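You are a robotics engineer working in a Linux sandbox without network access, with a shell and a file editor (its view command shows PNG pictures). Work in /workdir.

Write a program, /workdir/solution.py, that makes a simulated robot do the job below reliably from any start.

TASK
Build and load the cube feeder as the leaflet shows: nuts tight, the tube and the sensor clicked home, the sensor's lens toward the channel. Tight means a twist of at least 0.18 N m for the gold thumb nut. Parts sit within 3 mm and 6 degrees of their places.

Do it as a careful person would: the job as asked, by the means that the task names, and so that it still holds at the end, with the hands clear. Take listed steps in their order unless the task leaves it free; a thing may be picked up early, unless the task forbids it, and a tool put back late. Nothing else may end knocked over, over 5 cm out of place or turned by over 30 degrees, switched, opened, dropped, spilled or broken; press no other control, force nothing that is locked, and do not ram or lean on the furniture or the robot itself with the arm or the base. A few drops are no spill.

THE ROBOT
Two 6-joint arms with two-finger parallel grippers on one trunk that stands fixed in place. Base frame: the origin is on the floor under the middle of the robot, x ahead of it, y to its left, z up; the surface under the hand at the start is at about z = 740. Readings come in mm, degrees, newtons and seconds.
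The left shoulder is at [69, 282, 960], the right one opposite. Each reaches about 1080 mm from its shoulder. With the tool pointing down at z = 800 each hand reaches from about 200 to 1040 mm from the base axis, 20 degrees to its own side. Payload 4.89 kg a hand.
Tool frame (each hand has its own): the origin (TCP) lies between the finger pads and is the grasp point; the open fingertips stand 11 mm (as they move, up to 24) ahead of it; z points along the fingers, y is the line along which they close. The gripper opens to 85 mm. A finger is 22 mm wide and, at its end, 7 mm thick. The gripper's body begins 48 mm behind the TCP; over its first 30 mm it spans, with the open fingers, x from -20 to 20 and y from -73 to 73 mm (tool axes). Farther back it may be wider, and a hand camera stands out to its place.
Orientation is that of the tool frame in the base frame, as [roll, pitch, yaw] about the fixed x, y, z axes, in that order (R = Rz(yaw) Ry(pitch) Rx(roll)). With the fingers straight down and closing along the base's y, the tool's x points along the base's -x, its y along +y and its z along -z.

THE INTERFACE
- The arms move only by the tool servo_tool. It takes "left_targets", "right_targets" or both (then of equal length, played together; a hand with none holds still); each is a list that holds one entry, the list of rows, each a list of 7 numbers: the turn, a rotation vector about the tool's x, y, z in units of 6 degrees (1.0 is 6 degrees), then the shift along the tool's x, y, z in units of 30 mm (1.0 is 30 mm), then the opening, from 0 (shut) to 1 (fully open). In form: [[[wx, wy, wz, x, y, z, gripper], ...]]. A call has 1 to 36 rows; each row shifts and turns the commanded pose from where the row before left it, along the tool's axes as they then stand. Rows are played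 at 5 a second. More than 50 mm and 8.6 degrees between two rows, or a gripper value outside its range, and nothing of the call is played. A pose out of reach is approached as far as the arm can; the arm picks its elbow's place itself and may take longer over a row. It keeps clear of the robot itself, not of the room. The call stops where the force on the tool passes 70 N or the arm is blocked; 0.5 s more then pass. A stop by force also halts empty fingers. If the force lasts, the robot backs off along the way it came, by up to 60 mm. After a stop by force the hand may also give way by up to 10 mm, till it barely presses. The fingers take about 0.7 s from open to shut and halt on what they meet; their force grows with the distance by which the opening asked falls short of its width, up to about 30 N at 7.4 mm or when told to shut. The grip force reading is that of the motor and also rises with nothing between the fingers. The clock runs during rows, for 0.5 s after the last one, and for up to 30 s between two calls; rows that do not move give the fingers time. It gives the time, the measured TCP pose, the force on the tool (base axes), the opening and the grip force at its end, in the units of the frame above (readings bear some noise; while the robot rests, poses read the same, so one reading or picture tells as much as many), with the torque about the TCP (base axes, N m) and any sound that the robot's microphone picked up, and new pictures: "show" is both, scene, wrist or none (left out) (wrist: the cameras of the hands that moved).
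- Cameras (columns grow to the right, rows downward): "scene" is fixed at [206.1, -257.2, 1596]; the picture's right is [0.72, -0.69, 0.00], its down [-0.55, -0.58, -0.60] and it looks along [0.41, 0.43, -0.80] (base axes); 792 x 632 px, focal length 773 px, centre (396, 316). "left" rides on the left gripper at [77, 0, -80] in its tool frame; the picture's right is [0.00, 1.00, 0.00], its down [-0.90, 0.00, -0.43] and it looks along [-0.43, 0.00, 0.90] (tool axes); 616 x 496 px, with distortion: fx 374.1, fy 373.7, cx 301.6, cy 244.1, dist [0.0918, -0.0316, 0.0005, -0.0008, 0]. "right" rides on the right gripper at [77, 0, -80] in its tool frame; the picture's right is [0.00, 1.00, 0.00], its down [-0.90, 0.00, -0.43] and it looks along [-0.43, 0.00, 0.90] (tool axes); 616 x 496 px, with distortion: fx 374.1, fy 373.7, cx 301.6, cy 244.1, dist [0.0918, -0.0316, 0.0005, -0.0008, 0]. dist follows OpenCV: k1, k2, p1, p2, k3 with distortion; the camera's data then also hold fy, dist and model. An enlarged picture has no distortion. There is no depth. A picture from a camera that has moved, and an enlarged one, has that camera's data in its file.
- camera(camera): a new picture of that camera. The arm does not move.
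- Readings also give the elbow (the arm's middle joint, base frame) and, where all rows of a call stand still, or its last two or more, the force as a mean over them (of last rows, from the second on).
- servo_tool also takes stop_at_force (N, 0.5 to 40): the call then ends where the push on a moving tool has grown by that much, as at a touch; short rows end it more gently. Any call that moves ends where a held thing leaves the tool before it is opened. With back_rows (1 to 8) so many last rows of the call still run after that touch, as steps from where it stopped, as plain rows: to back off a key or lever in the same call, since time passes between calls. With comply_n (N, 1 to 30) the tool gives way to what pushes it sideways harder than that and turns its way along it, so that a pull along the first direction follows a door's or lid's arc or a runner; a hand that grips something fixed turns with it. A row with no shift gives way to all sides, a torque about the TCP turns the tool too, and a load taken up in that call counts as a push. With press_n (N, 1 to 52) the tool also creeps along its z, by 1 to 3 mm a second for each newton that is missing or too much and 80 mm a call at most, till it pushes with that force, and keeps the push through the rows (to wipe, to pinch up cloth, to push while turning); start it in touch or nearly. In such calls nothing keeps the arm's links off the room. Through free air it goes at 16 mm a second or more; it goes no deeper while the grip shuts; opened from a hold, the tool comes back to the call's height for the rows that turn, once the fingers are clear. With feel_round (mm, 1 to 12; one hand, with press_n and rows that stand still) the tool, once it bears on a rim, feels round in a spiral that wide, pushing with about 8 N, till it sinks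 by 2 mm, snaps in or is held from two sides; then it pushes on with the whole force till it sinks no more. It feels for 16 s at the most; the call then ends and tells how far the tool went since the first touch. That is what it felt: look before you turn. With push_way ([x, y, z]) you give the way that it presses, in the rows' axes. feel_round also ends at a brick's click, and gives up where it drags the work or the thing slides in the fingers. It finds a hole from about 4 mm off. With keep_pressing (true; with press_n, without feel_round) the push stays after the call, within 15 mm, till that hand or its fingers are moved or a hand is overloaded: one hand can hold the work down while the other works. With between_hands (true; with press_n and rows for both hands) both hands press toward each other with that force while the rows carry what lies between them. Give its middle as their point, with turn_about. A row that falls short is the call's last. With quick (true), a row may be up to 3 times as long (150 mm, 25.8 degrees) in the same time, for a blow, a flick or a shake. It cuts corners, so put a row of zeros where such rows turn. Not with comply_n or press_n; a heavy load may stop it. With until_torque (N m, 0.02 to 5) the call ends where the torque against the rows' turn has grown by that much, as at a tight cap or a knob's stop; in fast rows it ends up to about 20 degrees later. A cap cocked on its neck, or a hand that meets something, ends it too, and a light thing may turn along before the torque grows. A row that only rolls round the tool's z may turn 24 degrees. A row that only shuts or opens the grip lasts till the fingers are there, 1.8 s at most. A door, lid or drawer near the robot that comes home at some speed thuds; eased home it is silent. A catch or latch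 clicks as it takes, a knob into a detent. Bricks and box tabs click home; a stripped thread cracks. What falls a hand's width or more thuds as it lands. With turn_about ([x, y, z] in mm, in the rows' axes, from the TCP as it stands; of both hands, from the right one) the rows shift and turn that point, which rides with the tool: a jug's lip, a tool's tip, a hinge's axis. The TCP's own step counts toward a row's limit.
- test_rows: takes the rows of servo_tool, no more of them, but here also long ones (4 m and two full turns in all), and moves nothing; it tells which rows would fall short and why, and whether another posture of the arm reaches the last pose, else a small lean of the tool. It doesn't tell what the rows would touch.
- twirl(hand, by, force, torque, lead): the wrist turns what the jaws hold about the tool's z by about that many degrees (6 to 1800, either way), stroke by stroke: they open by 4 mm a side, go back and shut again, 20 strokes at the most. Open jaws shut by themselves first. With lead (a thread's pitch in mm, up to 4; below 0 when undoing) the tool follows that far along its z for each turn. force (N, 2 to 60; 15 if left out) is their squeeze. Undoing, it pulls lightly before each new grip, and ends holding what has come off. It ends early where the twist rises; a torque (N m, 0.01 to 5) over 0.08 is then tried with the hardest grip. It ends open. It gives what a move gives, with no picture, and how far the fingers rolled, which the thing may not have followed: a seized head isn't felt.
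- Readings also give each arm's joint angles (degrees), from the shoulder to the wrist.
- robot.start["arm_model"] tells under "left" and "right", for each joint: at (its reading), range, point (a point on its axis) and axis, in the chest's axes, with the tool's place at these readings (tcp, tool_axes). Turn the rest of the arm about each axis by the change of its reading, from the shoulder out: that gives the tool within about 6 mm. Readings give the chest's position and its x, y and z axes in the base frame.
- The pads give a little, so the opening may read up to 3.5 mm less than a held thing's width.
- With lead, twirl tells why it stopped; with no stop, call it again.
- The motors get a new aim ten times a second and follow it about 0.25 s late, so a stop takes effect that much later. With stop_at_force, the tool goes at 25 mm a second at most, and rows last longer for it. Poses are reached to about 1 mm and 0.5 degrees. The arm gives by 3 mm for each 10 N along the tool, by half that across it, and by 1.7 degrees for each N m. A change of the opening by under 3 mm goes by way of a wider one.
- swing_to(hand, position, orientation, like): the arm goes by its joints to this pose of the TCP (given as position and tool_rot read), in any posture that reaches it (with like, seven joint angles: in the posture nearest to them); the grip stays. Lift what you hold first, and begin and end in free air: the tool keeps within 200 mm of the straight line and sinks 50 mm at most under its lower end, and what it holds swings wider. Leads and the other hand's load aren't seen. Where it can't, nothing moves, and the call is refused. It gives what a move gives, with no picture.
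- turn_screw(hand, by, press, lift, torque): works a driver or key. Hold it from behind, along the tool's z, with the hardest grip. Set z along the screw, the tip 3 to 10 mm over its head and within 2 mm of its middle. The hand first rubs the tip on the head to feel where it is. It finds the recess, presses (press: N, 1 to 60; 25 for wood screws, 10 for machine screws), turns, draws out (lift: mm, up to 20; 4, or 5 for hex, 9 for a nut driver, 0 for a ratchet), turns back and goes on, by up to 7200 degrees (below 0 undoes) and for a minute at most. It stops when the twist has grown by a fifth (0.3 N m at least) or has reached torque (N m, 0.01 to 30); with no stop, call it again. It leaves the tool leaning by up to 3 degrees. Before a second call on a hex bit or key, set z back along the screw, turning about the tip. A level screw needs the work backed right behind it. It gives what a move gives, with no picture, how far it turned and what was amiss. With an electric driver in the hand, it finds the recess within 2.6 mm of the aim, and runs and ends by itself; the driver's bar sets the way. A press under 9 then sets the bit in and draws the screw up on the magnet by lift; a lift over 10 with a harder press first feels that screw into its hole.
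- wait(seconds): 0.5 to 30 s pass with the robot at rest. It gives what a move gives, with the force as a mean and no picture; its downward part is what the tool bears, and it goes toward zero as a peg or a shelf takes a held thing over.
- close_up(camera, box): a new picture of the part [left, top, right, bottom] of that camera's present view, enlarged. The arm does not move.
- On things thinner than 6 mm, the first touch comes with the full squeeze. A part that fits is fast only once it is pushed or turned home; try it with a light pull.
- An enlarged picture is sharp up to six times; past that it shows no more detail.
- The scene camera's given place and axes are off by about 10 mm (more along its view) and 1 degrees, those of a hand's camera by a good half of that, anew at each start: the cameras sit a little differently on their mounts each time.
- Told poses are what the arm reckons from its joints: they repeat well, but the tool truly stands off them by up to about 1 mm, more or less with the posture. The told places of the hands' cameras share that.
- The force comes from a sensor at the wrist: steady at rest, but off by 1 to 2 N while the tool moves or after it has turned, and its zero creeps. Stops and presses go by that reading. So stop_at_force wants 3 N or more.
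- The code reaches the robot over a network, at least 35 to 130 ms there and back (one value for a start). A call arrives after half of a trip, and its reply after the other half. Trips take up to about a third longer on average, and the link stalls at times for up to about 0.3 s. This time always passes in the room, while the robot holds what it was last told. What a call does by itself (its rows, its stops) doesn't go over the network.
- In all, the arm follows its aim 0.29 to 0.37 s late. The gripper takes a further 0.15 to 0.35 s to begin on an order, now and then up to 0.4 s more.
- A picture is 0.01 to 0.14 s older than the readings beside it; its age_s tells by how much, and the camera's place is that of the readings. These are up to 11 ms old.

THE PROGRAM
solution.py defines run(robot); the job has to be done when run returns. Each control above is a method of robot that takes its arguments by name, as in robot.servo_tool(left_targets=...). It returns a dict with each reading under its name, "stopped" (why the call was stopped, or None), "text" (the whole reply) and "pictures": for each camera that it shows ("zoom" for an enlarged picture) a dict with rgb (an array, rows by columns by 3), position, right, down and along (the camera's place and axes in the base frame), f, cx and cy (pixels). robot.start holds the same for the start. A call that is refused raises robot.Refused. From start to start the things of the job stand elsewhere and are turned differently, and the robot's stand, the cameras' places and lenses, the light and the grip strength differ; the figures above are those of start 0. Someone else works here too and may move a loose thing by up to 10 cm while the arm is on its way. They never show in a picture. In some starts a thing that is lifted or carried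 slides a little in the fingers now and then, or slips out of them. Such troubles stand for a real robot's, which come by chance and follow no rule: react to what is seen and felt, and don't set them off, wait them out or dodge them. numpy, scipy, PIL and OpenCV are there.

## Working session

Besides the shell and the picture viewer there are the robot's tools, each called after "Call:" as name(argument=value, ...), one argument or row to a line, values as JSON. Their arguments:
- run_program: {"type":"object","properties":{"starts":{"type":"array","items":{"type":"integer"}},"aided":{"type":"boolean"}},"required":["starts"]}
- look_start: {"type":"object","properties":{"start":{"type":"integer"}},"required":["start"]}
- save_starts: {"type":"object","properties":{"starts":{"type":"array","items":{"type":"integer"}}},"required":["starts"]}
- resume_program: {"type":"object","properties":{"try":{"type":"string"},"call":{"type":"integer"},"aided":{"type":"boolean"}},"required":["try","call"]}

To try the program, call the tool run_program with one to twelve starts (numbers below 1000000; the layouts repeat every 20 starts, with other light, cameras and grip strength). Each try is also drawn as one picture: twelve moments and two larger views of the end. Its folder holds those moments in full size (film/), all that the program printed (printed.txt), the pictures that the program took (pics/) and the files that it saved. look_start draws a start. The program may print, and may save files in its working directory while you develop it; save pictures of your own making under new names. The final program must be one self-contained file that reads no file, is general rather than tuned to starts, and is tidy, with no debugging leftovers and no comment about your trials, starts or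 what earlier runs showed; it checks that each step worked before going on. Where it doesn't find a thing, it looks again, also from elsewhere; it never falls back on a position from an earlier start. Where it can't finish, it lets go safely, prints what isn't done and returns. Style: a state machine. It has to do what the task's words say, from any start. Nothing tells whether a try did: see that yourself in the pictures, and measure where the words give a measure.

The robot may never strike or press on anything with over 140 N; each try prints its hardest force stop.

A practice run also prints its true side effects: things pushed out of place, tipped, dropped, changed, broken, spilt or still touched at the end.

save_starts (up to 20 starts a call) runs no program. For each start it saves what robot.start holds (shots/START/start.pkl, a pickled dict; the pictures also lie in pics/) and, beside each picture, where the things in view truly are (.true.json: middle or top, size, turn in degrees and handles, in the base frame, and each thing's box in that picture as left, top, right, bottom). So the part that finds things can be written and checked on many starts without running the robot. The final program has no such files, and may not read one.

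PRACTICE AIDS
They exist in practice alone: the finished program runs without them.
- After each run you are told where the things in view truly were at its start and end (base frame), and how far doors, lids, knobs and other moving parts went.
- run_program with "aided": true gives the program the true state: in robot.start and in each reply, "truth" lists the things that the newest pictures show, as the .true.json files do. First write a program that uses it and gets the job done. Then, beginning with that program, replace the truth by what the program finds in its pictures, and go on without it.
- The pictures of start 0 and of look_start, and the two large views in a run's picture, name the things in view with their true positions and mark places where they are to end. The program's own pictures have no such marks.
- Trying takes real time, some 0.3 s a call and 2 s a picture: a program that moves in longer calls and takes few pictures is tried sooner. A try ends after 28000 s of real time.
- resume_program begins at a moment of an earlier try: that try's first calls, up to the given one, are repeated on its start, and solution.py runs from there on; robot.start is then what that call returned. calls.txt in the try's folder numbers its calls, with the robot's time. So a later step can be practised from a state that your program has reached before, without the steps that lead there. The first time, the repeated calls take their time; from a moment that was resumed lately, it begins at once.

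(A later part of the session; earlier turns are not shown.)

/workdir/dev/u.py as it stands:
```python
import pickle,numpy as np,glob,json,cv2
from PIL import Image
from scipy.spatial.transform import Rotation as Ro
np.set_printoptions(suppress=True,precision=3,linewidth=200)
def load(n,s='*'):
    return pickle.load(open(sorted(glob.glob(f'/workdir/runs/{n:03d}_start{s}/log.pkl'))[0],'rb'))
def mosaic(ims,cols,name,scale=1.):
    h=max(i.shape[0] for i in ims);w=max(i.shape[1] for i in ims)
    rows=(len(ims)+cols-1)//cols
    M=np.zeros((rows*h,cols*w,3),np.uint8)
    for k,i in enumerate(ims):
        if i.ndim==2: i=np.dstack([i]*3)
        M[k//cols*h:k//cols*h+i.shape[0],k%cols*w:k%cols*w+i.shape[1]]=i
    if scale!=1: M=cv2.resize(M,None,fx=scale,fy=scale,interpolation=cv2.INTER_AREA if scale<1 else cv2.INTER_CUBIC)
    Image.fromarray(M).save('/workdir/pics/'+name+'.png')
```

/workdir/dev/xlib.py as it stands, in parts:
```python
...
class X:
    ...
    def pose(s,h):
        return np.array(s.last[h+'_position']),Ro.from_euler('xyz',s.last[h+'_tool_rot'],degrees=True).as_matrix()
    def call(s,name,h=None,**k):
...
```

```bash
cd /workdir/dev; python3 -c "
from u import *
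L=load(4)
print([(i,p['tag']) for i,p in enumerate(L)])
mosaic([L[i]['rgb'] for i in range(7,19)],4,'a',.8)
mosaic([L[i]['rgb'] for i in range(19,31)],4,'b',.8)
"
```

```text
[(0, 'base'), (1, 'base'), (2, 'base'), (3, 'base'), (4, 'base'), (5, 'base'), (6, 'base'), (7, 'socket'), (8, 'socket'), (9, 'post'), (10, 'blue pusher'), (11, 'blue pusher'), (12, 'blue pusher'), (13, 'green sensor'), (14, 'green sensor'), (15, 'green sensor'), (16, 'orange bridge'), (17, 'orange bridge'), (18, 'orange bridge'), (19, 'orange bridge'), (20, 'orange bridge'), (21, 'steel weight'), (22, 'steel weight'), (23, 'steel weight'), (24, 'gold thumb nut'), (25, 'gold thumb nut'), (26, 'gold thumb nut'), (27, 'magazine tube'), (28, 'magazine tube'), (29, 'magazine tube'), (30, 'magazine tube'), (31, 'base'), (32, 'base'), (33, 'base'), (34, 'base'), (35, 'base'), (36, 'base'), (37, 'base')]
```

View /workdir/pics/a.png

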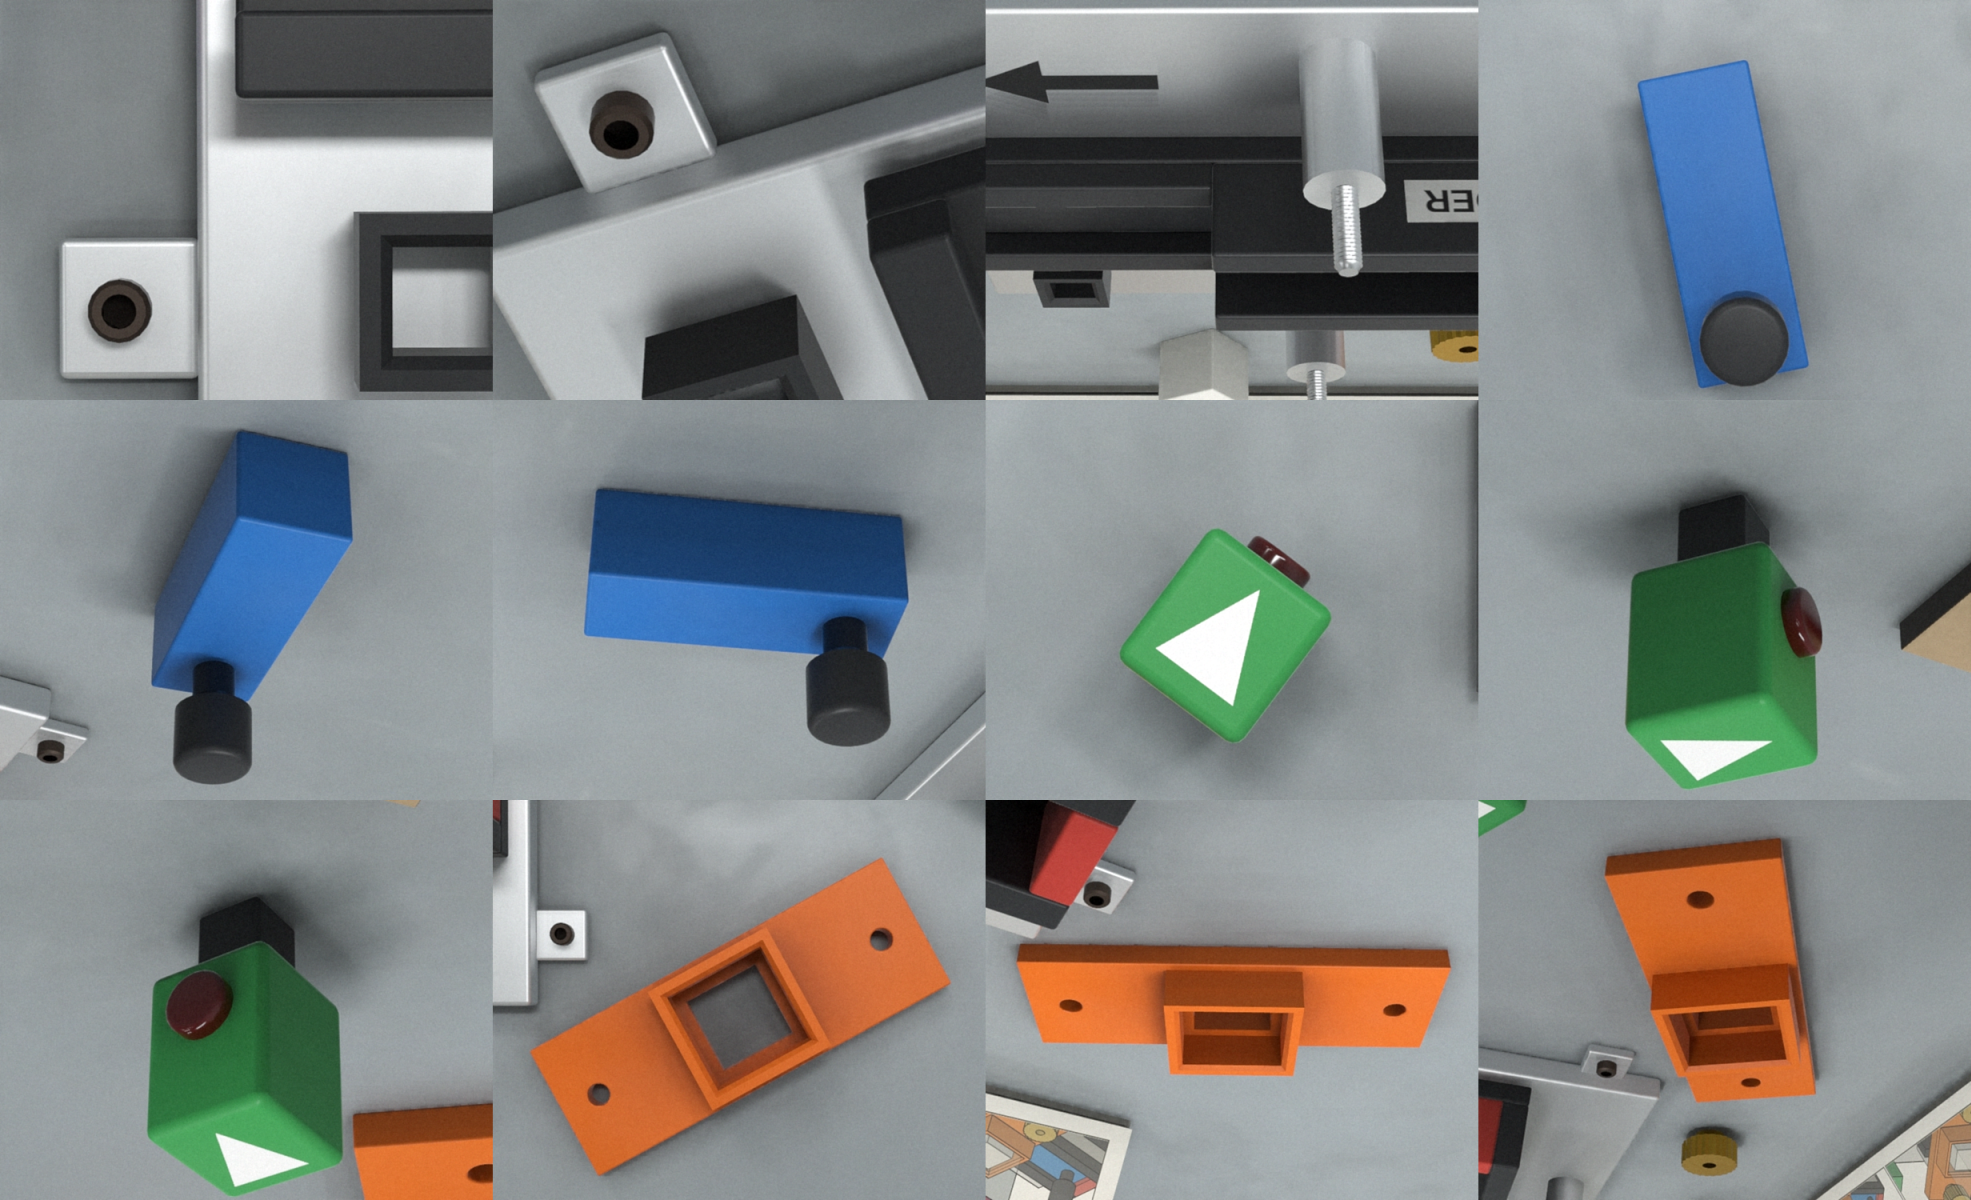

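View /workdir/pics/b.png

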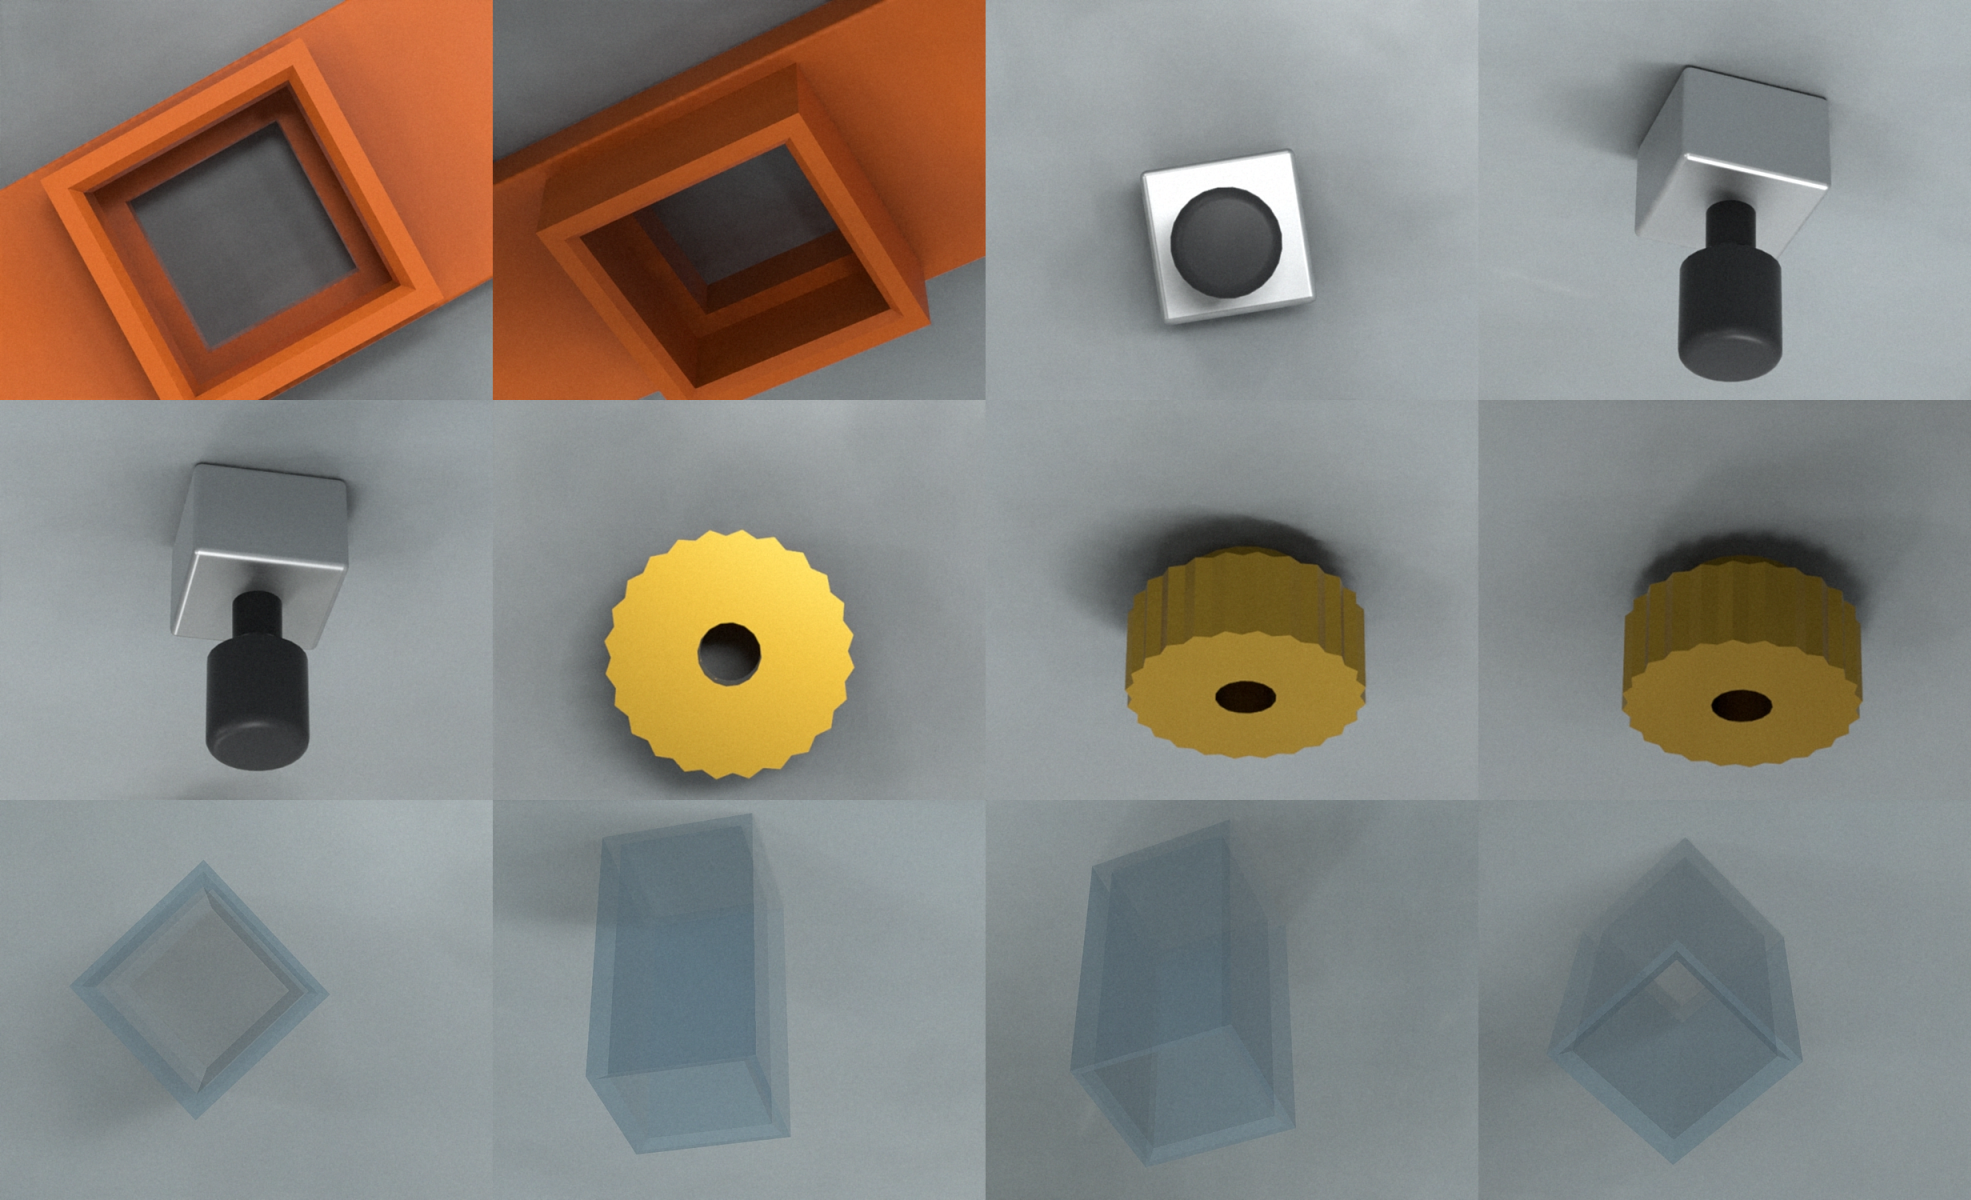

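```bash
mkdir -p /workdir/src; cd /workdir; cat > src/a_geom.py <<'EOF'
import itertools
from dataclasses import dataclass, field
from functools import cached_property

import cv2
import numpy as np
from scipy.spatial.transform import Rotation


# ---------------------------------------------------------------- poses
# Lengths are in mm and angles in degrees; a pose is a 4 x 4 matrix.

def shift(x=0.0, y=0.0, z=0.0):
    pose = np.eye(4)
    pose[:3, 3] = x, y, z
    return pose


def turn(x=0.0, y=0.0, z=0.0):
    """The pose that turns by a rotation vector."""
    pose = np.eye(4)
    pose[:3, :3] = cv2.Rodrigues(np.radians(np.array([x, y, z], float)))[0]
    return pose


def inverse(pose):
    back = np.eye(4)
    back[:3, :3] = pose[:3, :3].T
    back[:3, 3] = -pose[:3, 3] @ pose[:3, :3]
    return back


def apply(pose, points):
    return np.asarray(points, float) @ pose[:3, :3].T + pose[:3, 3]


def position(pose):
    return pose[:3, 3].copy()


def moved_to(pose, point):
    return shift(*(np.asarray(point) - pose[:3, 3])) @ pose


def rotation_vector(pose):
    return Rotation.from_matrix(pose[:3, :3]).as_rotvec(degrees=True)


def angle_between(first, second):
    cosine = (np.sum(first[:3, :3] * second[:3, :3]) - 1) / 2
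    return float(np.degrees(np.arccos(np.clip(cosine, -1, 1))))


def distance_between(first, second):
    return float(np.linalg.norm(first[:3, 3] - second[:3, 3]))


def heading(pose):
    return float(np.degrees(np.arctan2(pose[1, 0], pose[0, 0])))


def lean(pose):
    """The angle between a pose's z axis and the upward vertical."""
    return float(np.degrees(np.arccos(np.clip(pose[2, 2], -1, 1))))


def nudged(pose, change, pivot=(0, 0, 0)):
    """The pose shifted and turned (six numbers, outer axes) about one of its own points."""
    centre = apply(pose, pivot)
    return shift(*(centre + change[:3])) @ turn(*change[3:]) @ shift(*-centre) @ pose


def unit(vectors):
    return vectors / (np.linalg.norm(vectors, axis=-1, keepdims=True) + 1e-12)


EOF
cat > src/b_shape.py <<'EOF'
# ---------------------------------------------------------------- shapes

def rectangle(x0, x1, y0, y1):
    return np.array([[x0, y0], [x1, y0], [x1, y1], [x0, y1]], float)


def square(side, x=0.0, y=0.0):
    return rectangle(x - side / 2, x + side / 2, y - side / 2, y + side / 2)


def circle(diameter, x=0.0, y=0.0):
    angles = np.arange(24) * np.pi / 12
    return np.column_stack([x + diameter / 2 * np.cos(angles), y + diameter / 2 * np.sin(angles)])


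@dataclass
class Block:
    """A convex solid: normals @ point <= offsets holds inside it."""
    corners: np.ndarray
    normals: np.ndarray
    offsets: np.ndarray
    painted: bool


class Shape:
    """A rigid thing as convex blocks and as points along its edges.

    Painted blocks bear the colour by which the thing is found.
    """

    def __init__(self, spacing):
        self.spacing = spacing
        self.blocks = []
        self._edges = []

    def edge(self, start, end, face, other_face, smooth=False):
        """An edge between two faces; a smooth one shows only in the outline."""
        count = max(1, int(np.linalg.norm(end - start) / self.spacing + 0.37))
        for share in (np.arange(count) + 0.5) / count:
            self._edges.append([*(start + share * (end - start)), *unit(end - start),
                                *face, *other_face, smooth])

    @staticmethod
    def _sides(outline):
        runs = np.roll(outline, -1, axis=0) - outline
        return unit(np.column_stack([runs[:, 1], -runs[:, 0], np.zeros(len(runs))]))

    def loop(self, outline, z, facing=1, walls=False):
        """A level outline that faces up or down: a mark, a hole's rim or, with walls, a solid's."""
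        corners = np.column_stack([outline, np.full(len(outline), z)])
        level = (0, 0, facing)
        for start, end, side in zip(corners, np.roll(corners, -1, axis=0), self._sides(outline)):
            self.edge(start, end, level, side if walls else level)
        return self

    def block(self, outline, z0, z1, painted=False):
        """A solid whose edges are not looked for."""
        sides = self._sides(outline)
        corners = np.array([[x, y, z] for z in (z0, z1) for x, y in outline])
        offsets = np.array([*np.sum(sides[:, :2] * outline, axis=1), z1, -z0])
        self.blocks.append(Block(corners, np.vstack([sides, [0, 0, 1], [0, 0, -1]]), offsets, painted))
        return self

    def walls(self, outline, z0, z1, foot=True):
        """The edges of an upright solid."""
        sides = self._sides(outline)
        for (x, y), side, before in zip(outline, sides, np.roll(sides, 1, axis=0)):
            self.edge(np.array([x, y, z0]), np.array([x, y, z1]), side, before, len(outline) > 8)
        if foot:
            self.loop(outline, z0, -1, walls=True)
        return self.loop(outline, z1, 1, walls=True)

    def prism(self, outline, z0, z1, painted=False, foot=True):
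        return self.block(outline, z0, z1, painted).walls(outline, z0, z1, foot)

    def ring(self, outer, inner, z0, z1, painted=False):
        """A rectangular solid with a rectangular hole through it."""
        (x0, y0), (x1, y1), (u0, v0), (u1, v1) = outer[0], outer[2], inner[0], inner[2]
        for wall in ((x0, x1, y0, v0), (x0, x1, v1, y1), (x0, u0, y0, y1), (u1, x1, y0, y1)):
            self.block(rectangle(*wall), z0, z1, painted)
        return self.walls(outer, z0, z1)

    def join(self, other, pose):
        axes = pose[:3, :3].T
        for block in other.blocks:
            normals = block.normals @ axes
            self.blocks.append(Block(apply(pose, block.corners), normals,
                                     block.offsets + normals @ pose[:3, 3], block.painted))
        if other._edges:
            table = other.table
            self._edges += np.column_stack([apply(pose, table[:, :3]), table[:, 3:6] @ axes, table[:, 6:9] @ axes,
                                            table[:, 9:12] @ axes, table[:, 12]]).tolist()
        return self

    @cached_property
    def table(self):
        """One row for each edge point: place, direction, two face normals, smooth or not."""
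        return np.array(self._edges, float)

    @cached_property
    def corners(self):
        return np.vstack([block.corners for block in self.blocks])

    @cached_property
    def middle(self):
        return (self.corners.min(axis=0) + self.corners.max(axis=0)) / 2

    @cached_property
    def radius(self):
        return float(np.linalg.norm(self.corners - self.middle, axis=1).max())

    def hides(self, points, eye, grown=-0.15):
        """Which of the points the shape hides from the eye (all in its own frame)."""
        hidden = np.zeros(len(points), bool)
        for block in self.blocks:
            outside = points @ block.normals.T - block.offsets - grown
            rate = (eye - points) @ block.normals.T
            crossing = -outside / np.where(np.abs(rate) < 1e-9, 1e-9, rate)
            enter = np.where(rate <= -1e-9, crossing, 0).max(axis=1)
            leave = np.where(rate > -1e-9, crossing, 1).min(axis=1)
            hidden |= np.maximum(enter, 0) < np.minimum(leave, 1)
        return hidden

    def seen_from(self, eye):
        """The rows of the edge points that show from a point in the shape's frame."""
        table = self.table
        sight = eye - table[:, :3]
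        first = np.sum(sight * table[:, 6:9], axis=1) > 0
        second = np.sum(sight * table[:, 9:12], axis=1) > 0
        rows = np.flatnonzero(np.where(table[:, 12] > 0, first != second, first | second))
        return rows[~self.hides(table[rows, :3], eye)]

    def gaps(self, points):
        """How far each point (in the shape's frame) is from it, at the least."""
        return np.min([(points @ block.normals.T - block.offsets).max(axis=1) for block in self.blocks], axis=0)


EOF
cat > src/d_view.py <<'EOF'
# ---------------------------------------------------------------- pictures and edge fitting

class View:
    """One picture with its camera. mount corrects the told place of the camera."""

    def __init__(self, picture, mount):
        self.rgb = np.asarray(picture["rgb"], np.float32)
        self.height, self.width = self.rgb.shape[:2]
        self.focal = np.array([picture["f"], picture.get("fy") or picture["f"]], float)
        self.centre = np.array([picture["cx"], picture["cy"]], float) - PIXEL_CENTRE
        lens = picture.get("dist")
        self.lens = None if lens is None else np.asarray(lens, float)
        self.told = shift(*picture["position"])
        axes = np.column_stack([picture["right"], picture["down"], picture["along"]])
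        self.told[:3, :3] = Rotation.from_matrix(axes).as_matrix()
        self.pose = self.told @ mount
        self.screens = []       # (shape, pose in the camera's frame) of what may hide things

    def pixels(self, points):
        """Where points in the camera's frame show."""
        flat = points[..., :2] / np.maximum(points[..., 2:], 1.0)
        if self.lens is not None:
            k1, k2, p1, p2, k3 = self.lens
            x, y = flat[..., 0], flat[..., 1]
            r2 = np.minimum(x * x + y * y, 1.5)
            gain = 1 + r2 * (k1 + r2 * (k2 + r2 * k3))
            flat = np.stack([x * gain + 2 * p1 * x * y + p2 * (r2 + 2 * x * x),
                             y * gain + 2 * p2 * x * y + p1 * (r2 + 2 * y * y)], axis=-1)
        return flat * self.focal + self.centre

    def project(self, points):
        return self.pixels(apply(inverse(self.pose), points))

    def rays(self, pixels):
        """Directions of sight in the base frame."""
        flat = (np.asarray(pixels, float).reshape(-1, 2) - self.centre) / self.focal
        if self.lens is not None:
            flat = cv2.undistortPoints(flat[:, None], np.eye(3), self.lens)[:, 0]
        return unit(np.column_stack([flat, np.ones(len(flat))])) @ self.pose[:3, :3].T

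    def on_level(self, pixels, z):
        """The points at height z that show at these pixels."""
        rays = self.rays(pixels)
        return self.pose[:3, 3] + rays * ((z - self.pose[2, 3]) / np.minimum(rays[:, 2:], -1e-3))

    def inside(self, pixels, border=0):
        return np.all((pixels >= border) & (pixels <= np.array([self.width, self.height]) - 1 - border), axis=-1)

    def add_screen(self, shape, pose):
        self.screens.append((shape, inverse(self.pose) @ pose))

    def screened(self, points):
        """Which points (in the camera's frame) lie behind a screen."""
        hidden = np.zeros(len(points), bool)
        for shape, pose in self.screens:
            back = inverse(pose)
            hidden |= shape.hides(apply(back, points), back[:3, 3], grown=0.8)
        return hidden

    def edge_points(self, shape, relative):
        """The rows, pixels and picture normals of the edge points that show of a shape at a camera-frame pose."""
        rows = shape.seen_from(inverse(relative)[:3, 3])
        points = apply(relative, shape.table[rows, :3])
        pixels = self.pixels(points)
        along = self.pixels(points + 0.1 * shape.table[rows, 3:6] @ relative[:3, :3].T) - pixels
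        end_on = np.linalg.norm(along, axis=1) < 0.02 * self.focal[0] / np.maximum(points[:, 2], 1.0)
        keep = self.inside(pixels, 3) & ~end_on & (points[:, 2] > 10) & ~self.screened(points)
        return rows[keep], pixels[keep], unit(along[keep, ::-1] * (1, -1))

    def sample(self, image, pixels):
        flat = pixels.reshape(len(pixels), -1, 2).astype(np.float32)
        values = cv2.remap(image, flat[..., 0], flat[..., 1], cv2.INTER_LINEAR, borderMode=cv2.BORDER_REPLICATE)
        return values.reshape(pixels.shape[:-1] + image.shape[2:])

    @cached_property
    def smooth(self):
        return cv2.GaussianBlur(self.rgb, (0, 0), 0.9)

    def find_edges(self, pixels, normals, reach):
        """For each point the offset along its normal to the likeliest edge, and that edge's contrast."""
        steps = np.arange(-int(reach) - 3, int(reach) + 4)
        tangents = normals[:, ::-1] * (1, -1)
        grid = (pixels[:, None, None] + steps[:, None, None] * normals[:, None, None]
                + np.arange(-3, 3.1, 1.5)[:, None] * tangents[:, None, None])
        profile = self.sample(self.smooth, grid).mean(axis=2)
        slope = np.linalg.norm((profile[:, 2:] - profile[:, :-2]) @ CONTRAST, axis=2)
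        before, here, after = slope[:, :-2], slope[:, 1:-1], slope[:, 2:]
        peaks = (here >= before) & (here > after)
        merit = peaks * np.sqrt(here) * np.exp(-0.5 * (steps[2:-2] / (0.8 * reach)) ** 2)
        pick = np.arange(len(pixels)), merit.argmax(axis=1)
        bend = np.minimum(before[pick] - 2 * here[pick] + after[pick], -1e-6)
        offsets = steps[2:-2][pick[1]] + np.clip(0.5 * (before[pick] - after[pick]) / bend, -0.5, 0.5)
        return offsets, here[pick] * peaks[pick]


PIXEL_CENTRE = 0.5
CONTRAST = np.array([[1 / 3, 1.0, 0.5], [1 / 3, 0.0, -1.0], [1 / 3, -1.0, 0.5]], np.float32)
EDGE_CONTRAST = 3.0


def fit_edges(sights, spread, reaches=(8, 5, 3, 2)):
    """Finds the numbers that lay shapes' edges on those in pictures.

    Each sight is (view, shape, placing), where placing(numbers) is the shape's pose in the camera's
    frame. The numbers start at zero and are expected within about spread of it (zero holds one fixed).
    Returns the numbers and, for each sight, the share of its edge points that met an edge.
    """
    spread = np.asarray(spread, float)
    free = np.flatnonzero(spread)
    numbers = np.zeros(len(spread))
    for reach in reaches:
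        slopes, offsets, contrasts = [], [], []
        for view, shape, placing in sights:
            rows, pixels, normals = view.edge_points(shape, placing(numbers))
            points = shape.table[rows, :3]
            offset, contrast = view.find_edges(pixels, normals, reach) if len(rows) else (np.zeros(0),) * 2
            tried = [view.pixels(apply(placing(numbers + 0.01 * step), points)) for step in np.eye(len(spread))[free]]
            slopes.append(np.sum((np.array(tried) - pixels) * normals, axis=2).T / 0.01)
            offsets.append(offset)
            contrasts.append(contrast)
        slope, offset, contrast = np.vstack(slopes), np.concatenate(offsets), np.concatenate(contrasts)
        trust = np.clip((contrast - 0.6 * EDGE_CONTRAST) / (2 * EDGE_CONTRAST), 0, 1)
        prior = 4 / spread[free] ** 2
        change = np.zeros(len(free))
        for scale in np.geomspace(reach, max(0.5, reach / 5), 6):
            weight = trust / (1 + ((offset - slope @ change) / scale) ** 2) ** 2 / max(1.0, scale) ** 2
            change = np.linalg.solve(slope.T * weight @ slope + np.diag(prior),
                                     slope.T @ (weight * offset) - prior * numbers[free])
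        numbers[free] += change
    shares = [float(np.mean((np.abs(offset - slope @ change) < 1.5) & (contrast > EDGE_CONTRAST)))
              if len(offset) > 8 else 0.0 for slope, offset, contrast in zip(slopes, offsets, contrasts)]
    return numbers, shares


EOF
cat > dev/core.py <<'EOF'
from u import *
for f in ['a_geom','b_shape','d_view']:
    exec(open(f'/workdir/src/{f}.py').read())
def draw(view,items,up=1,crop=None):
    im=cv2.resize(view.rgb.astype(np.uint8),None,fx=up,fy=up,interpolation=cv2.INTER_CUBIC)
    for shape,pose in items:
        rows,px,n=view.edge_points(shape,inverse(view.pose)@pose)
        for p in px:
            q=((p+.5)*up-.5)
            cv2.circle(im,(int(q[0]*16),int(q[1]*16)),16,(255,0,255),-1,cv2.LINE_AA,4)
    return im
def ortho(view,pose,z,half=(130,100),res=4):
    xs=np.arange(-half[0],half[0],1/res);ys=np.arange(half[1],-half[1],-1/res)
    g=np.stack([*np.meshgrid(xs,ys),np.full((len(ys),len(xs)),z)],-1)
    px=view.project(apply(pose,g)).astype(np.float32)
    im=cv2.remap(view.rgb,px[...,0],px[...,1],cv2.INTER_CUBIC)
    im=(255*(np.clip(im,0,255)/255)**.6).astype(np.uint8)
    for v in range(-half[0],half[0],10):
        c=int((v+half[0])*res); im[::6,c]=(255,0,0); cv2.putText(im,str(v),(c-10,10),0,.33,(255,255,0),1)
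    for v in range(-half[1]+10,half[1],10):
        c=int((half[1]-v)*res); im[c,::6]=(255,0,0); cv2.putText(im,str(v),(0,c+3),0,.33,(255,255,0),1)
    return im
EOF
cd dev; python3 -c "
from core import *
L=load(4)
print([t for p in L for t in p['truth'] if 'leaf' in t['name']][:1])
v=View(L[0],np.eye(4))
B=shift(690,162,740)@turn(z=-90)
L3=load(3);v=View(L3[1],np.eye(4))
mosaic([ortho(v,B,10,res=5)],1,'a')
"
```

```text
[{'name': 'feeder leaflet', 'centre': [979.0, 137.0, 873.0], 'size': [420.0, 193.0, 265.0], 'yaw': -91.0, 'tilt': 0, 'foot_top_z': [740.0, 1005.0]}]
```

View /workdir/pics/a.png

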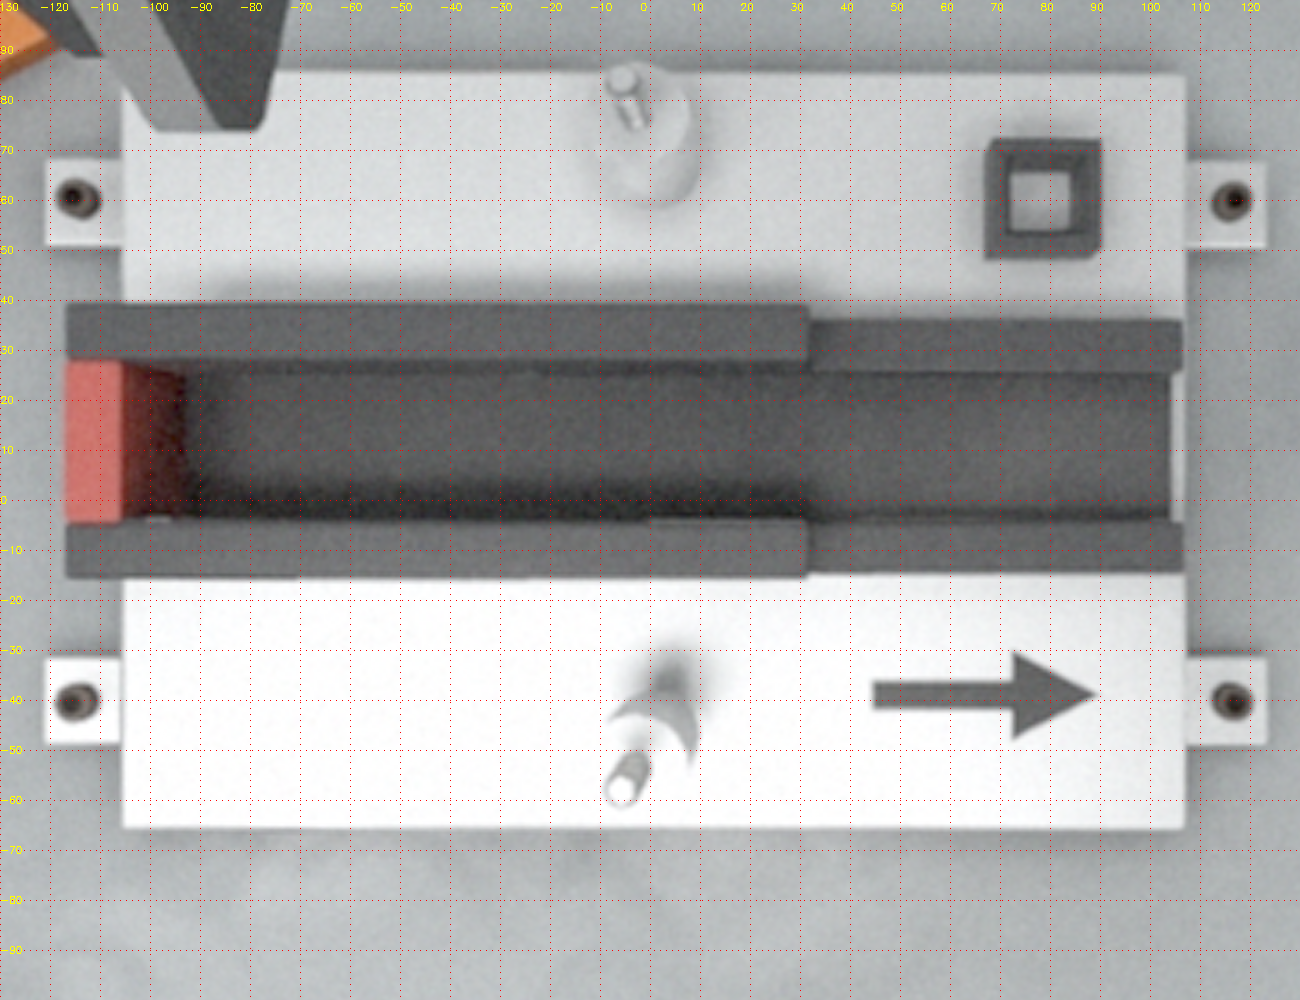

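```bash
cd /workdir/dev; cat > pfit.py <<'EOF'
from core import *
def pfit(make,par,views,rels,fixed=(),reaches=(10,6,4,3,3),vspread=(3,3,5,1,1,1),verbose=True,shared=None):
    """fits dims + per-view pose (object in camera). shared: fit just one object pose (spread) instead"""
    names=[k for k in par if k not in fixed]
    par=dict(par); rels=[r.copy() for r in rels]
    nv=1 if shared is not None else len(views)
    for reach in reaches:
        S=make(**par); D=[]
        for k in names:
            t=make(**{**par,k:par[k]+1e-3}).table
            D.append((t[:,:3]-S.table[:,:3])/1e-3)
        A=[];b=[];c=[]
        for i,(v,rel) in enumerate(zip(views,rels)):
            rows,px,n=v.edge_points(S,rel)
            if not len(rows): continue
            off,con=v.find_edges(px,n,reach); P=S.table[rows,:3]
            J=np.zeros((len(rows),len(names)+6*nv))
            for j,d in enumerate(D): J[:,j]=np.sum((v.pixels(apply(rel,P+.01*d[rows]))-px)*n,1)/.01
            for j in range(6): J[:,len(names)+6*(i%nv)+j]=np.sum((v.pixels(apply(rel@nudged(np.eye(4),.01*np.eye(6)[j]),P))-px)*n,1)/.01
            A.append(J);b.append(off);c.append(con)
        A=np.vstack(A);b=np.concatenate(b);c=np.concatenate(c)
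        pr=np.array([1.]*len(names)+[1/max(s,1e-4)**2 for s in (shared or vspread)]*nv)
        x=np.zeros(A.shape[1]); tr=np.clip((c-1.5)/5,0,1)
        for sc in np.geomspace(reach,max(.6,reach/4),6):
            w=tr/(1+((b-A@x)/sc)**2)**2
            x=np.linalg.solve(A.T*w@A+np.diag(pr),A.T@(w*b))
        for j,k in enumerate(names): par[k]+=x[j]
        rels=[r@nudged(np.eye(4),x[len(names)+6*(i%nv):][:6]) for i,r in enumerate(rels)]
    if verbose: print({k:round(float(v),2) for k,v in par.items()},'med',np.median(np.abs(b-A@x)[c>3]).round(2))
    return par,rels
def feeder(L=210,W=150,ph=8,cx0=-102,cx1=102,step=28,ci=14,co=24,fz=14,lz=22,hz=42,red=10,px=0,py=55,pd=18,pz=46,sz=70,sx=77,sy=49,so=21,si=16,sh=20,a0=44,a1=72,a2=89,ay=-49,aw=3,ah=9,ty=50,tw=9,tl=16,th=4):
    s=Shape(5)
    s.prism(rectangle(-L/2,L/2,-W/2,W/2),0,ph,foot=False)
    s.block(rectangle(cx0,cx1,-co,co),ph,fz).loop(rectangle(cx0,cx1,-co,co),ph,-1,walls=True)
    for a,b in((-co,-ci),(ci,co)):
        s.prism(rectangle(cx0,step,a,b),fz,hz,foot=False).prism(rectangle(step,cx1,a,b),fz,lz,foot=False)
    s.prism(rectangle(cx0,cx0+red,-ci,ci),fz,hz,painted=True)
    for y in(-py,py):
        s.prism(circle(pd,px,y),ph,pz,foot=False).prism(circle(6,px,y),pz,sz,foot=False)
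    s.ring(square(so,sx,sy),square(12.6,sx,sy),ph,sh).loop(square(si,sx,sy),sh)
    s.loop(np.array([[a0,ay-aw],[a1,ay-aw],[a1,ay-ah],[a2,ay],[a1,ay+ah],[a1,ay+aw],[a0,ay+aw]]),ph)
    for y in(-ty,ty):
        for a,b in((-L/2-tl,-L/2),(L/2,L/2+tl)): s.prism(rectangle(a,b,y-tw,y+tw),0,th,foot=False)
    return s
import inspect
def defaults(f): return {k:float(v.default) for k,v in inspect.signature(f).parameters.items()}
EOF
cat > m1.py <<'EOF'
from pfit import *
L=load(4);L3=load(3)
P=[p for p in L if p['tag']=='base']+[L3[i] for i in (2,4,6,8,10,12,14)]+[L[i] for i in(7,8,9)]
B=shift(700,161,740)@turn(z=-90)
par=defaults(feeder)
S=feeder(**par)
mounts={}
for h in['left','right']:
    V=[View(p,np.eye(4)) for p in P[:14] if p['hand']==h]
    n,sh=fit_edges([(v,S,lambda n,v=v:inverse(v.told@nudged(np.eye(4),n[:6]))@nudged(B,n[6:])) for v in V],[8,8,8,1.5,1.5,1.5,10,10,3,0,0,3],(25,20,15,10,6,4))
    print(n,np.round(sh,2)); mounts[h]=nudged(np.eye(4),n[:6]); B1=nudged(B,n[6:])
V=[View(p,mounts[p['hand']]) for p in P]
rels=[inverse(v.pose)@B1 for v in V]
par,r=pfit(feeder,par,V[:21],rels[:21],fixed=('L',),reaches=(10,10,8,6,4,3,3))
par,rels=pfit(feeder,par,V,r+rels[21:],fixed=('L',),reaches=(15,10,8,6,4,3,3))
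S=feeder(**par)
mosaic([draw(V[i],[(S,V[i].pose@rels[i])]) for i in(1,2,5,15,20,23)],3,'a')
pickle.dump((par,mounts,B1),open('m1.pkl','wb'))
EOF
python3 m1.py
```

```text
[ 1.654 -6.102  1.898 -0.358 -0.473 -0.359 -4.452 -1.096  2.151  0.     0.     0.323] [0.73 0.45 0.65 0.73 0.7  0.7  0.69]
[ 2.451 -0.914 15.637 -0.182  0.554  0.028 -0.573  0.691 -4.877  0.     0.    -0.149] [0.07 0.56 0.31 0.14 0.12 0.65 0.7 ]
{'L': 210.0, 'W': 149.68, 'ph': 9.17, 'cx0': -98.99, 'cx1': 100.28, 'step': 29.98, 'ci': 14.03, 'co': 24.03, 'fz': 17.26, 'lz': 24.71, 'hz': 43.63, 'red': 9.68, 'px': -0.26, 'py': 56.51, 'pd': 18.15, 'pz': 44.34, 'sz': 65.83, 'sx': 75.33, 'sy': 48.33, 'so': 21.08, 'si': 21.16, 'sh': 21.28, 'a0': 42.76, 'a1': 70.54, 'a2': 87.91, 'ay': -48.58, 'aw': 2.98, 'ah': 8.96, 'ty': 50.41, 'tw': 8.78, 'tl': 18.5, 'th': 2.7} med 0.3
{'L': 210.0, 'W': 149.69, 'ph': 9.33, 'cx0': -98.6, 'cx1': 100.23, 'step': 30.01, 'ci': 14.0, 'co': 23.99, 'fz': 17.98, 'lz': 25.17, 'hz': 44.28, 'red': 9.67, 'px': -0.1, 'py': 56.41, 'pd': 18.13, 'pz': 44.87, 'sz': 64.01, 'sx': 75.34, 'sy': 48.29, 'so': 21.05, 'si': 21.12, 'sh': 21.58, 'a0': 42.81, 'a1': 70.57, 'a2': 87.92, 'ay': -48.55, 'aw': 2.99, 'ah': 8.96, 'ty': 50.36, 'tw': 8.77, 'tl': 18.51, 'th': 2.88} med 0.3
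```

View /workdir/pics/a.png

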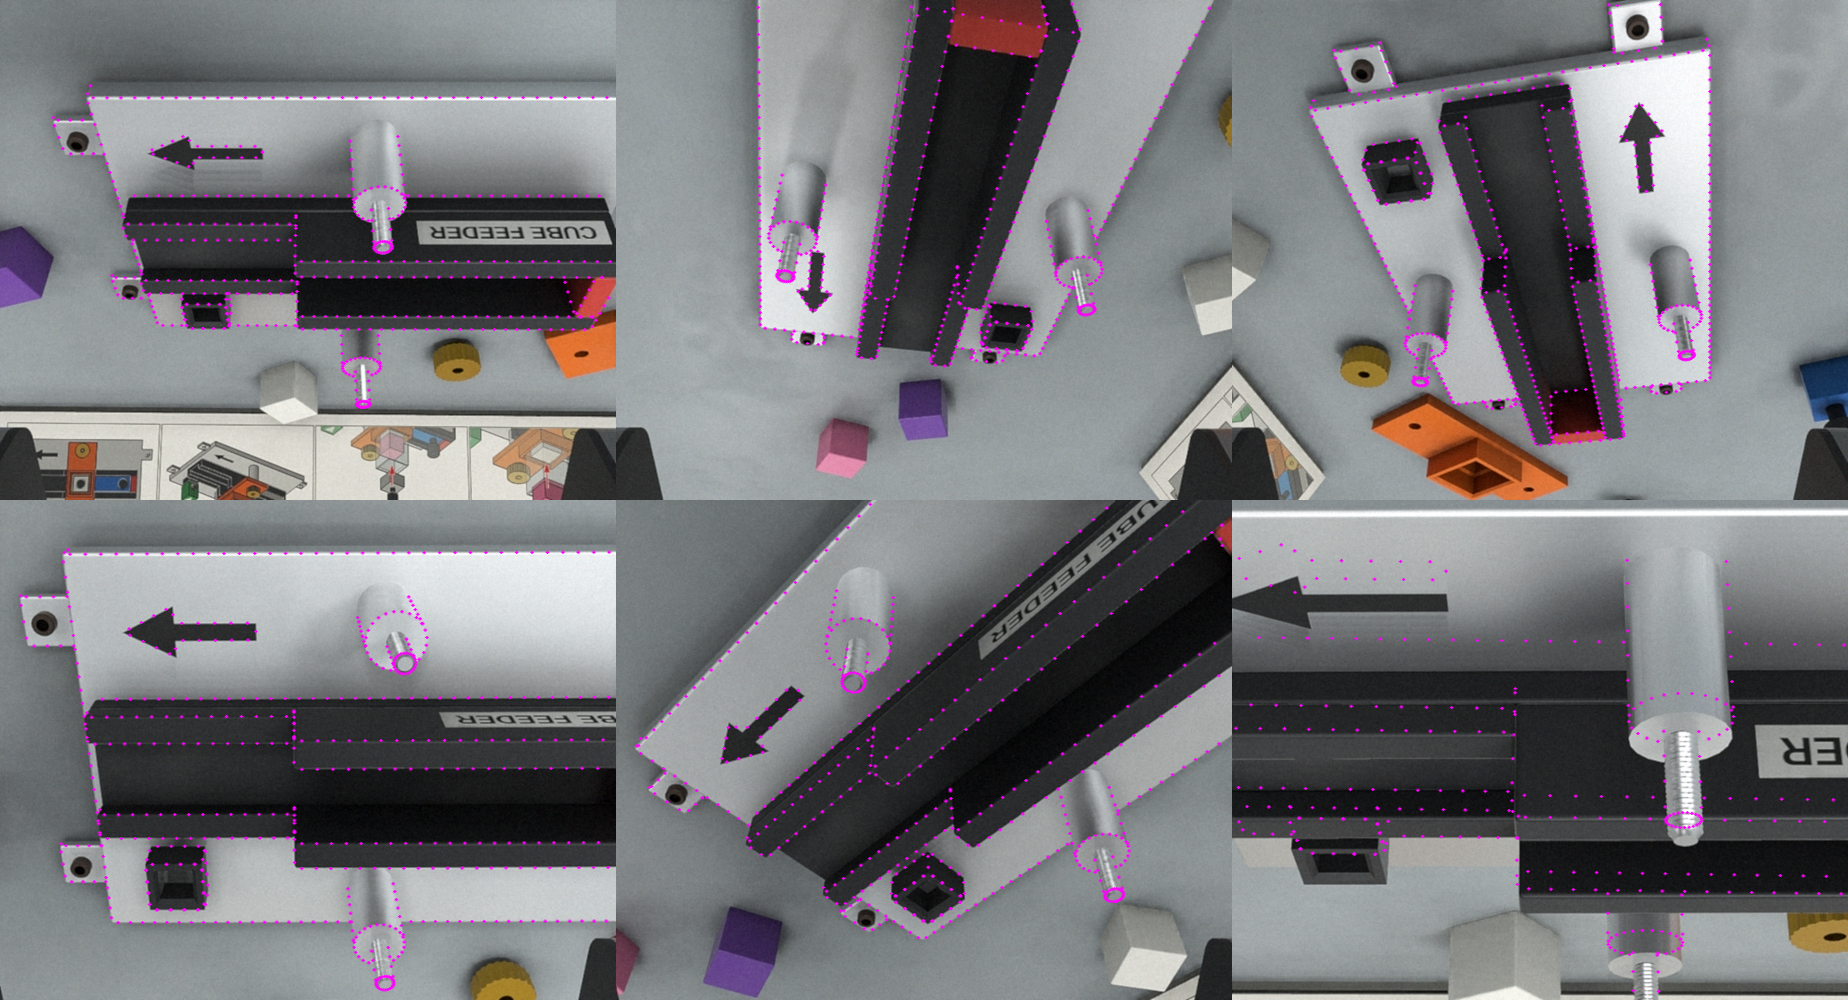

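```bash
cd /workdir; python3 - <<'EOF'
p='src/d_view.py'; s=open(p).read()
s=s.replace('''    def find_edges(self''','''    @cached_property
    def edge_maps(self):
        """For eight directions of the normal, how clearly an edge runs near each pixel (0 to 1)."""
        soft = cv2.transform(cv2.GaussianBlur(self.rgb, (0, 0), 1.3), CONTRAST.T)
        dx, dy = cv2.Sobel(soft, -1, 1, 0, scale=0.25), cv2.Sobel(soft, -1, 0, 1, scale=0.25)
        xx, xy, yy = (cv2.transform(product, np.ones((1, 3))) for product in (dx * dx, dx * dy, dy * dy))
        across = [np.sqrt(np.abs(float(np.cos(a) ** 2) * xx + float(np.sin(2 * a)) * xy + float(np.sin(a) ** 2) * yy))
                  for a in np.arange(8) * np.pi / 8]
        maps = []
        for index, slope in enumerate(across):
            crest = cv2.dilate(slope, np.ones((7, 7), np.uint8))
            maps.append(np.maximum(slope - 1.5 * across[index - 4], 0) / (crest + EDGE_CONTRAST))
        return np.array(maps)

    def best_slide(self, shape, relative, span):
        """The shift in the picture, up to span pixels, that best lays a shape on edges, and its merit."""
        _, pixels, normals = self.edge_points(shape, relative)
        if len(pixels) < 8:
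            return np.zeros(2), 0.0
        every = len(pixels) // 200 + 1
        pixels, normals = np.rint(pixels[::every]).astype(int), normals[::every]
        directions = np.rint(np.arctan2(normals[:, 1], normals[:, 0]) * 8 / np.pi).astype(int) % 8
        steps = 2 * np.arange(-int(span / 2), int(span / 2) + 1)
        columns = np.clip(pixels[:, :1] + steps, 0, self.width - 1)
        rows = np.clip(pixels[:, 1:] + steps, 0, self.height - 1)
        merits = self.edge_maps[directions[:, None, None], rows[:, :, None], columns[:, None]].mean(axis=0)
        row, column = np.unravel_index(merits.argmax(), merits.shape)
        return np.array([steps[column], steps[row]], float), float(merits[row, column])

    def find_edges(self''')
open(p,'w').write(s)
EOF
cd dev; cat >> pfit.py <<'EOF'
def snap(v,S,T,span=50,spread=(5,5,8,1.5,1.5,1.5)):
    rel=inverse(v.pose)@T
    d,m=v.best_slide(S,rel,span); z=apply(rel,S.middle)[2]
    rel=shift(*(d/v.focal*z),0)@rel
    n,sh=fit_edges([(v,S,lambda n:nudged(rel,n,S.middle))],spread,(8,6,4,3,2))
    return nudged(rel,n,S.middle),sh[0]
EOF
cat > m1.py <<'EOF'
from pfit import *
L=load(4);L3=load(3)
P=[p for p in L if p['tag']=='base']+[L3[i] for i in (2,4,6,8,10,12,14)]+[L[i] for i in(7,8,9)]
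B=shift(696,160,740)@turn(z=-89.8)
par=defaults(feeder); par.update(ph=10,cx0=-98.5,cx1=100,step=30,fz=18,lz=26,hz=45,py=56,pz=45.5,sz=66,sx=75,sy=48,sh=22,si=15.6,a0=42.5,a1=70.5,a2=88,ay=-48.5,tl=18,th=4)
S=feeder(**par)
V=[View(p,np.eye(4)) for p in P]
rs=[snap(v,S,B,.06*v.focal[0]) for v in V[:21]]; print(np.round([r[1] for r in rs],2))
par,rels=pfit(feeder,par,V[:21],[r[0] for r in rs],fixed=('cx1','step','ph','si'),reaches=(4,3,3,2,2))
S=feeder(**par)
from scipy.optimize import least_squares
mounts={}
for src in('cam','tool'):
  for h in['left','right']:
    I=[i for i in range(21) if P[i]['hand']==h]
    def told(i):
        if src=='cam': return V[i].told
        t,R=P[i]['tool']; return moved_to(V[i].told,t+R@[77,0,-80])
    def res(n):
        o=[]
        for i in I:
            E=inverse(nudged(B,n[6:]))@told(i)@nudged(np.eye(4),n[:6])@rels[i]
            o.append([*(apply(E,[0,0,25])-[0,0,25]),*(rotation_vector(E)*2)])
        return np.array(o)
    r=least_squares(lambda n:res(n).ravel(),np.zeros(12),loss='soft_l1',f_scale=.3)
    print(src,h,r.x,res(r.x).std(0))
    if src=='cam': mounts[h]=nudged(np.eye(4),r.x[:6]); mounts[h+'B']=nudged(B,r.x[6:])
pickle.dump((par,mounts),open('m1.pkl','wb'))
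EOF
time python3 m1.py
```

```text
[0.84 0.78 0.85 0.92 0.9  0.87 0.88 0.87 0.79 0.92 0.88 0.92 0.53 0.83 0.86 0.9  0.82 0.83 0.84 0.84 0.83]
{'L': 208.86, 'W': 148.74, 'ph': 10.0, 'cx0': -98.4, 'cx1': 100.0, 'step': 30.0, 'ci': 14.0, 'co': 23.94, 'fz': 17.87, 'lz': 25.05, 'hz': 44.02, 'red': 9.66, 'px': -0.11, 'py': 56.26, 'pd': 18.08, 'pz': 44.69, 'sz': 63.59, 'sx': 75.09, 'sy': 48.08, 'so': 21.0, 'si': 15.6, 'sh': 21.85, 'a0': 42.63, 'a1': 70.24, 'a2': 87.57, 'ay': -48.32, 'aw': 2.98, 'ah': 8.95, 'ty': 50.15, 'tw': 8.76, 'tl': 18.57, 'th': 3.19} med 0.23
cam left [ 1.625 -6.031  3.176 -0.363 -0.473 -0.126 -0.373 -0.102  0.722 -0.052 -0.11  -0.125] [0.087 0.162 0.222 0.296 0.181 0.1  ]
cam right [ 7.56  -0.21   9.526 -0.668  0.517 -0.44  -2.073  0.317  1.725 -0.081 -0.018  0.035] [4.245 0.104 0.19  0.17  0.147 0.08 ]
tool left [ 1.551 -5.972  3.213 -0.356 -0.476 -0.103 -0.743 -0.692  0.979 -0.05  -0.11  -0.147] [0.066 0.112 0.268 0.295 0.181 0.103]
tool right [ 7.377 -0.227  9.171 -0.673  0.534 -0.463 -1.24   0.134  0.95  -0.081 -0.021  0.062] [4.148 0.197 0.211 0.164 0.153 0.08 ]
real	0m13.764s
user	0m10.880s
sys	0m1.112s
```

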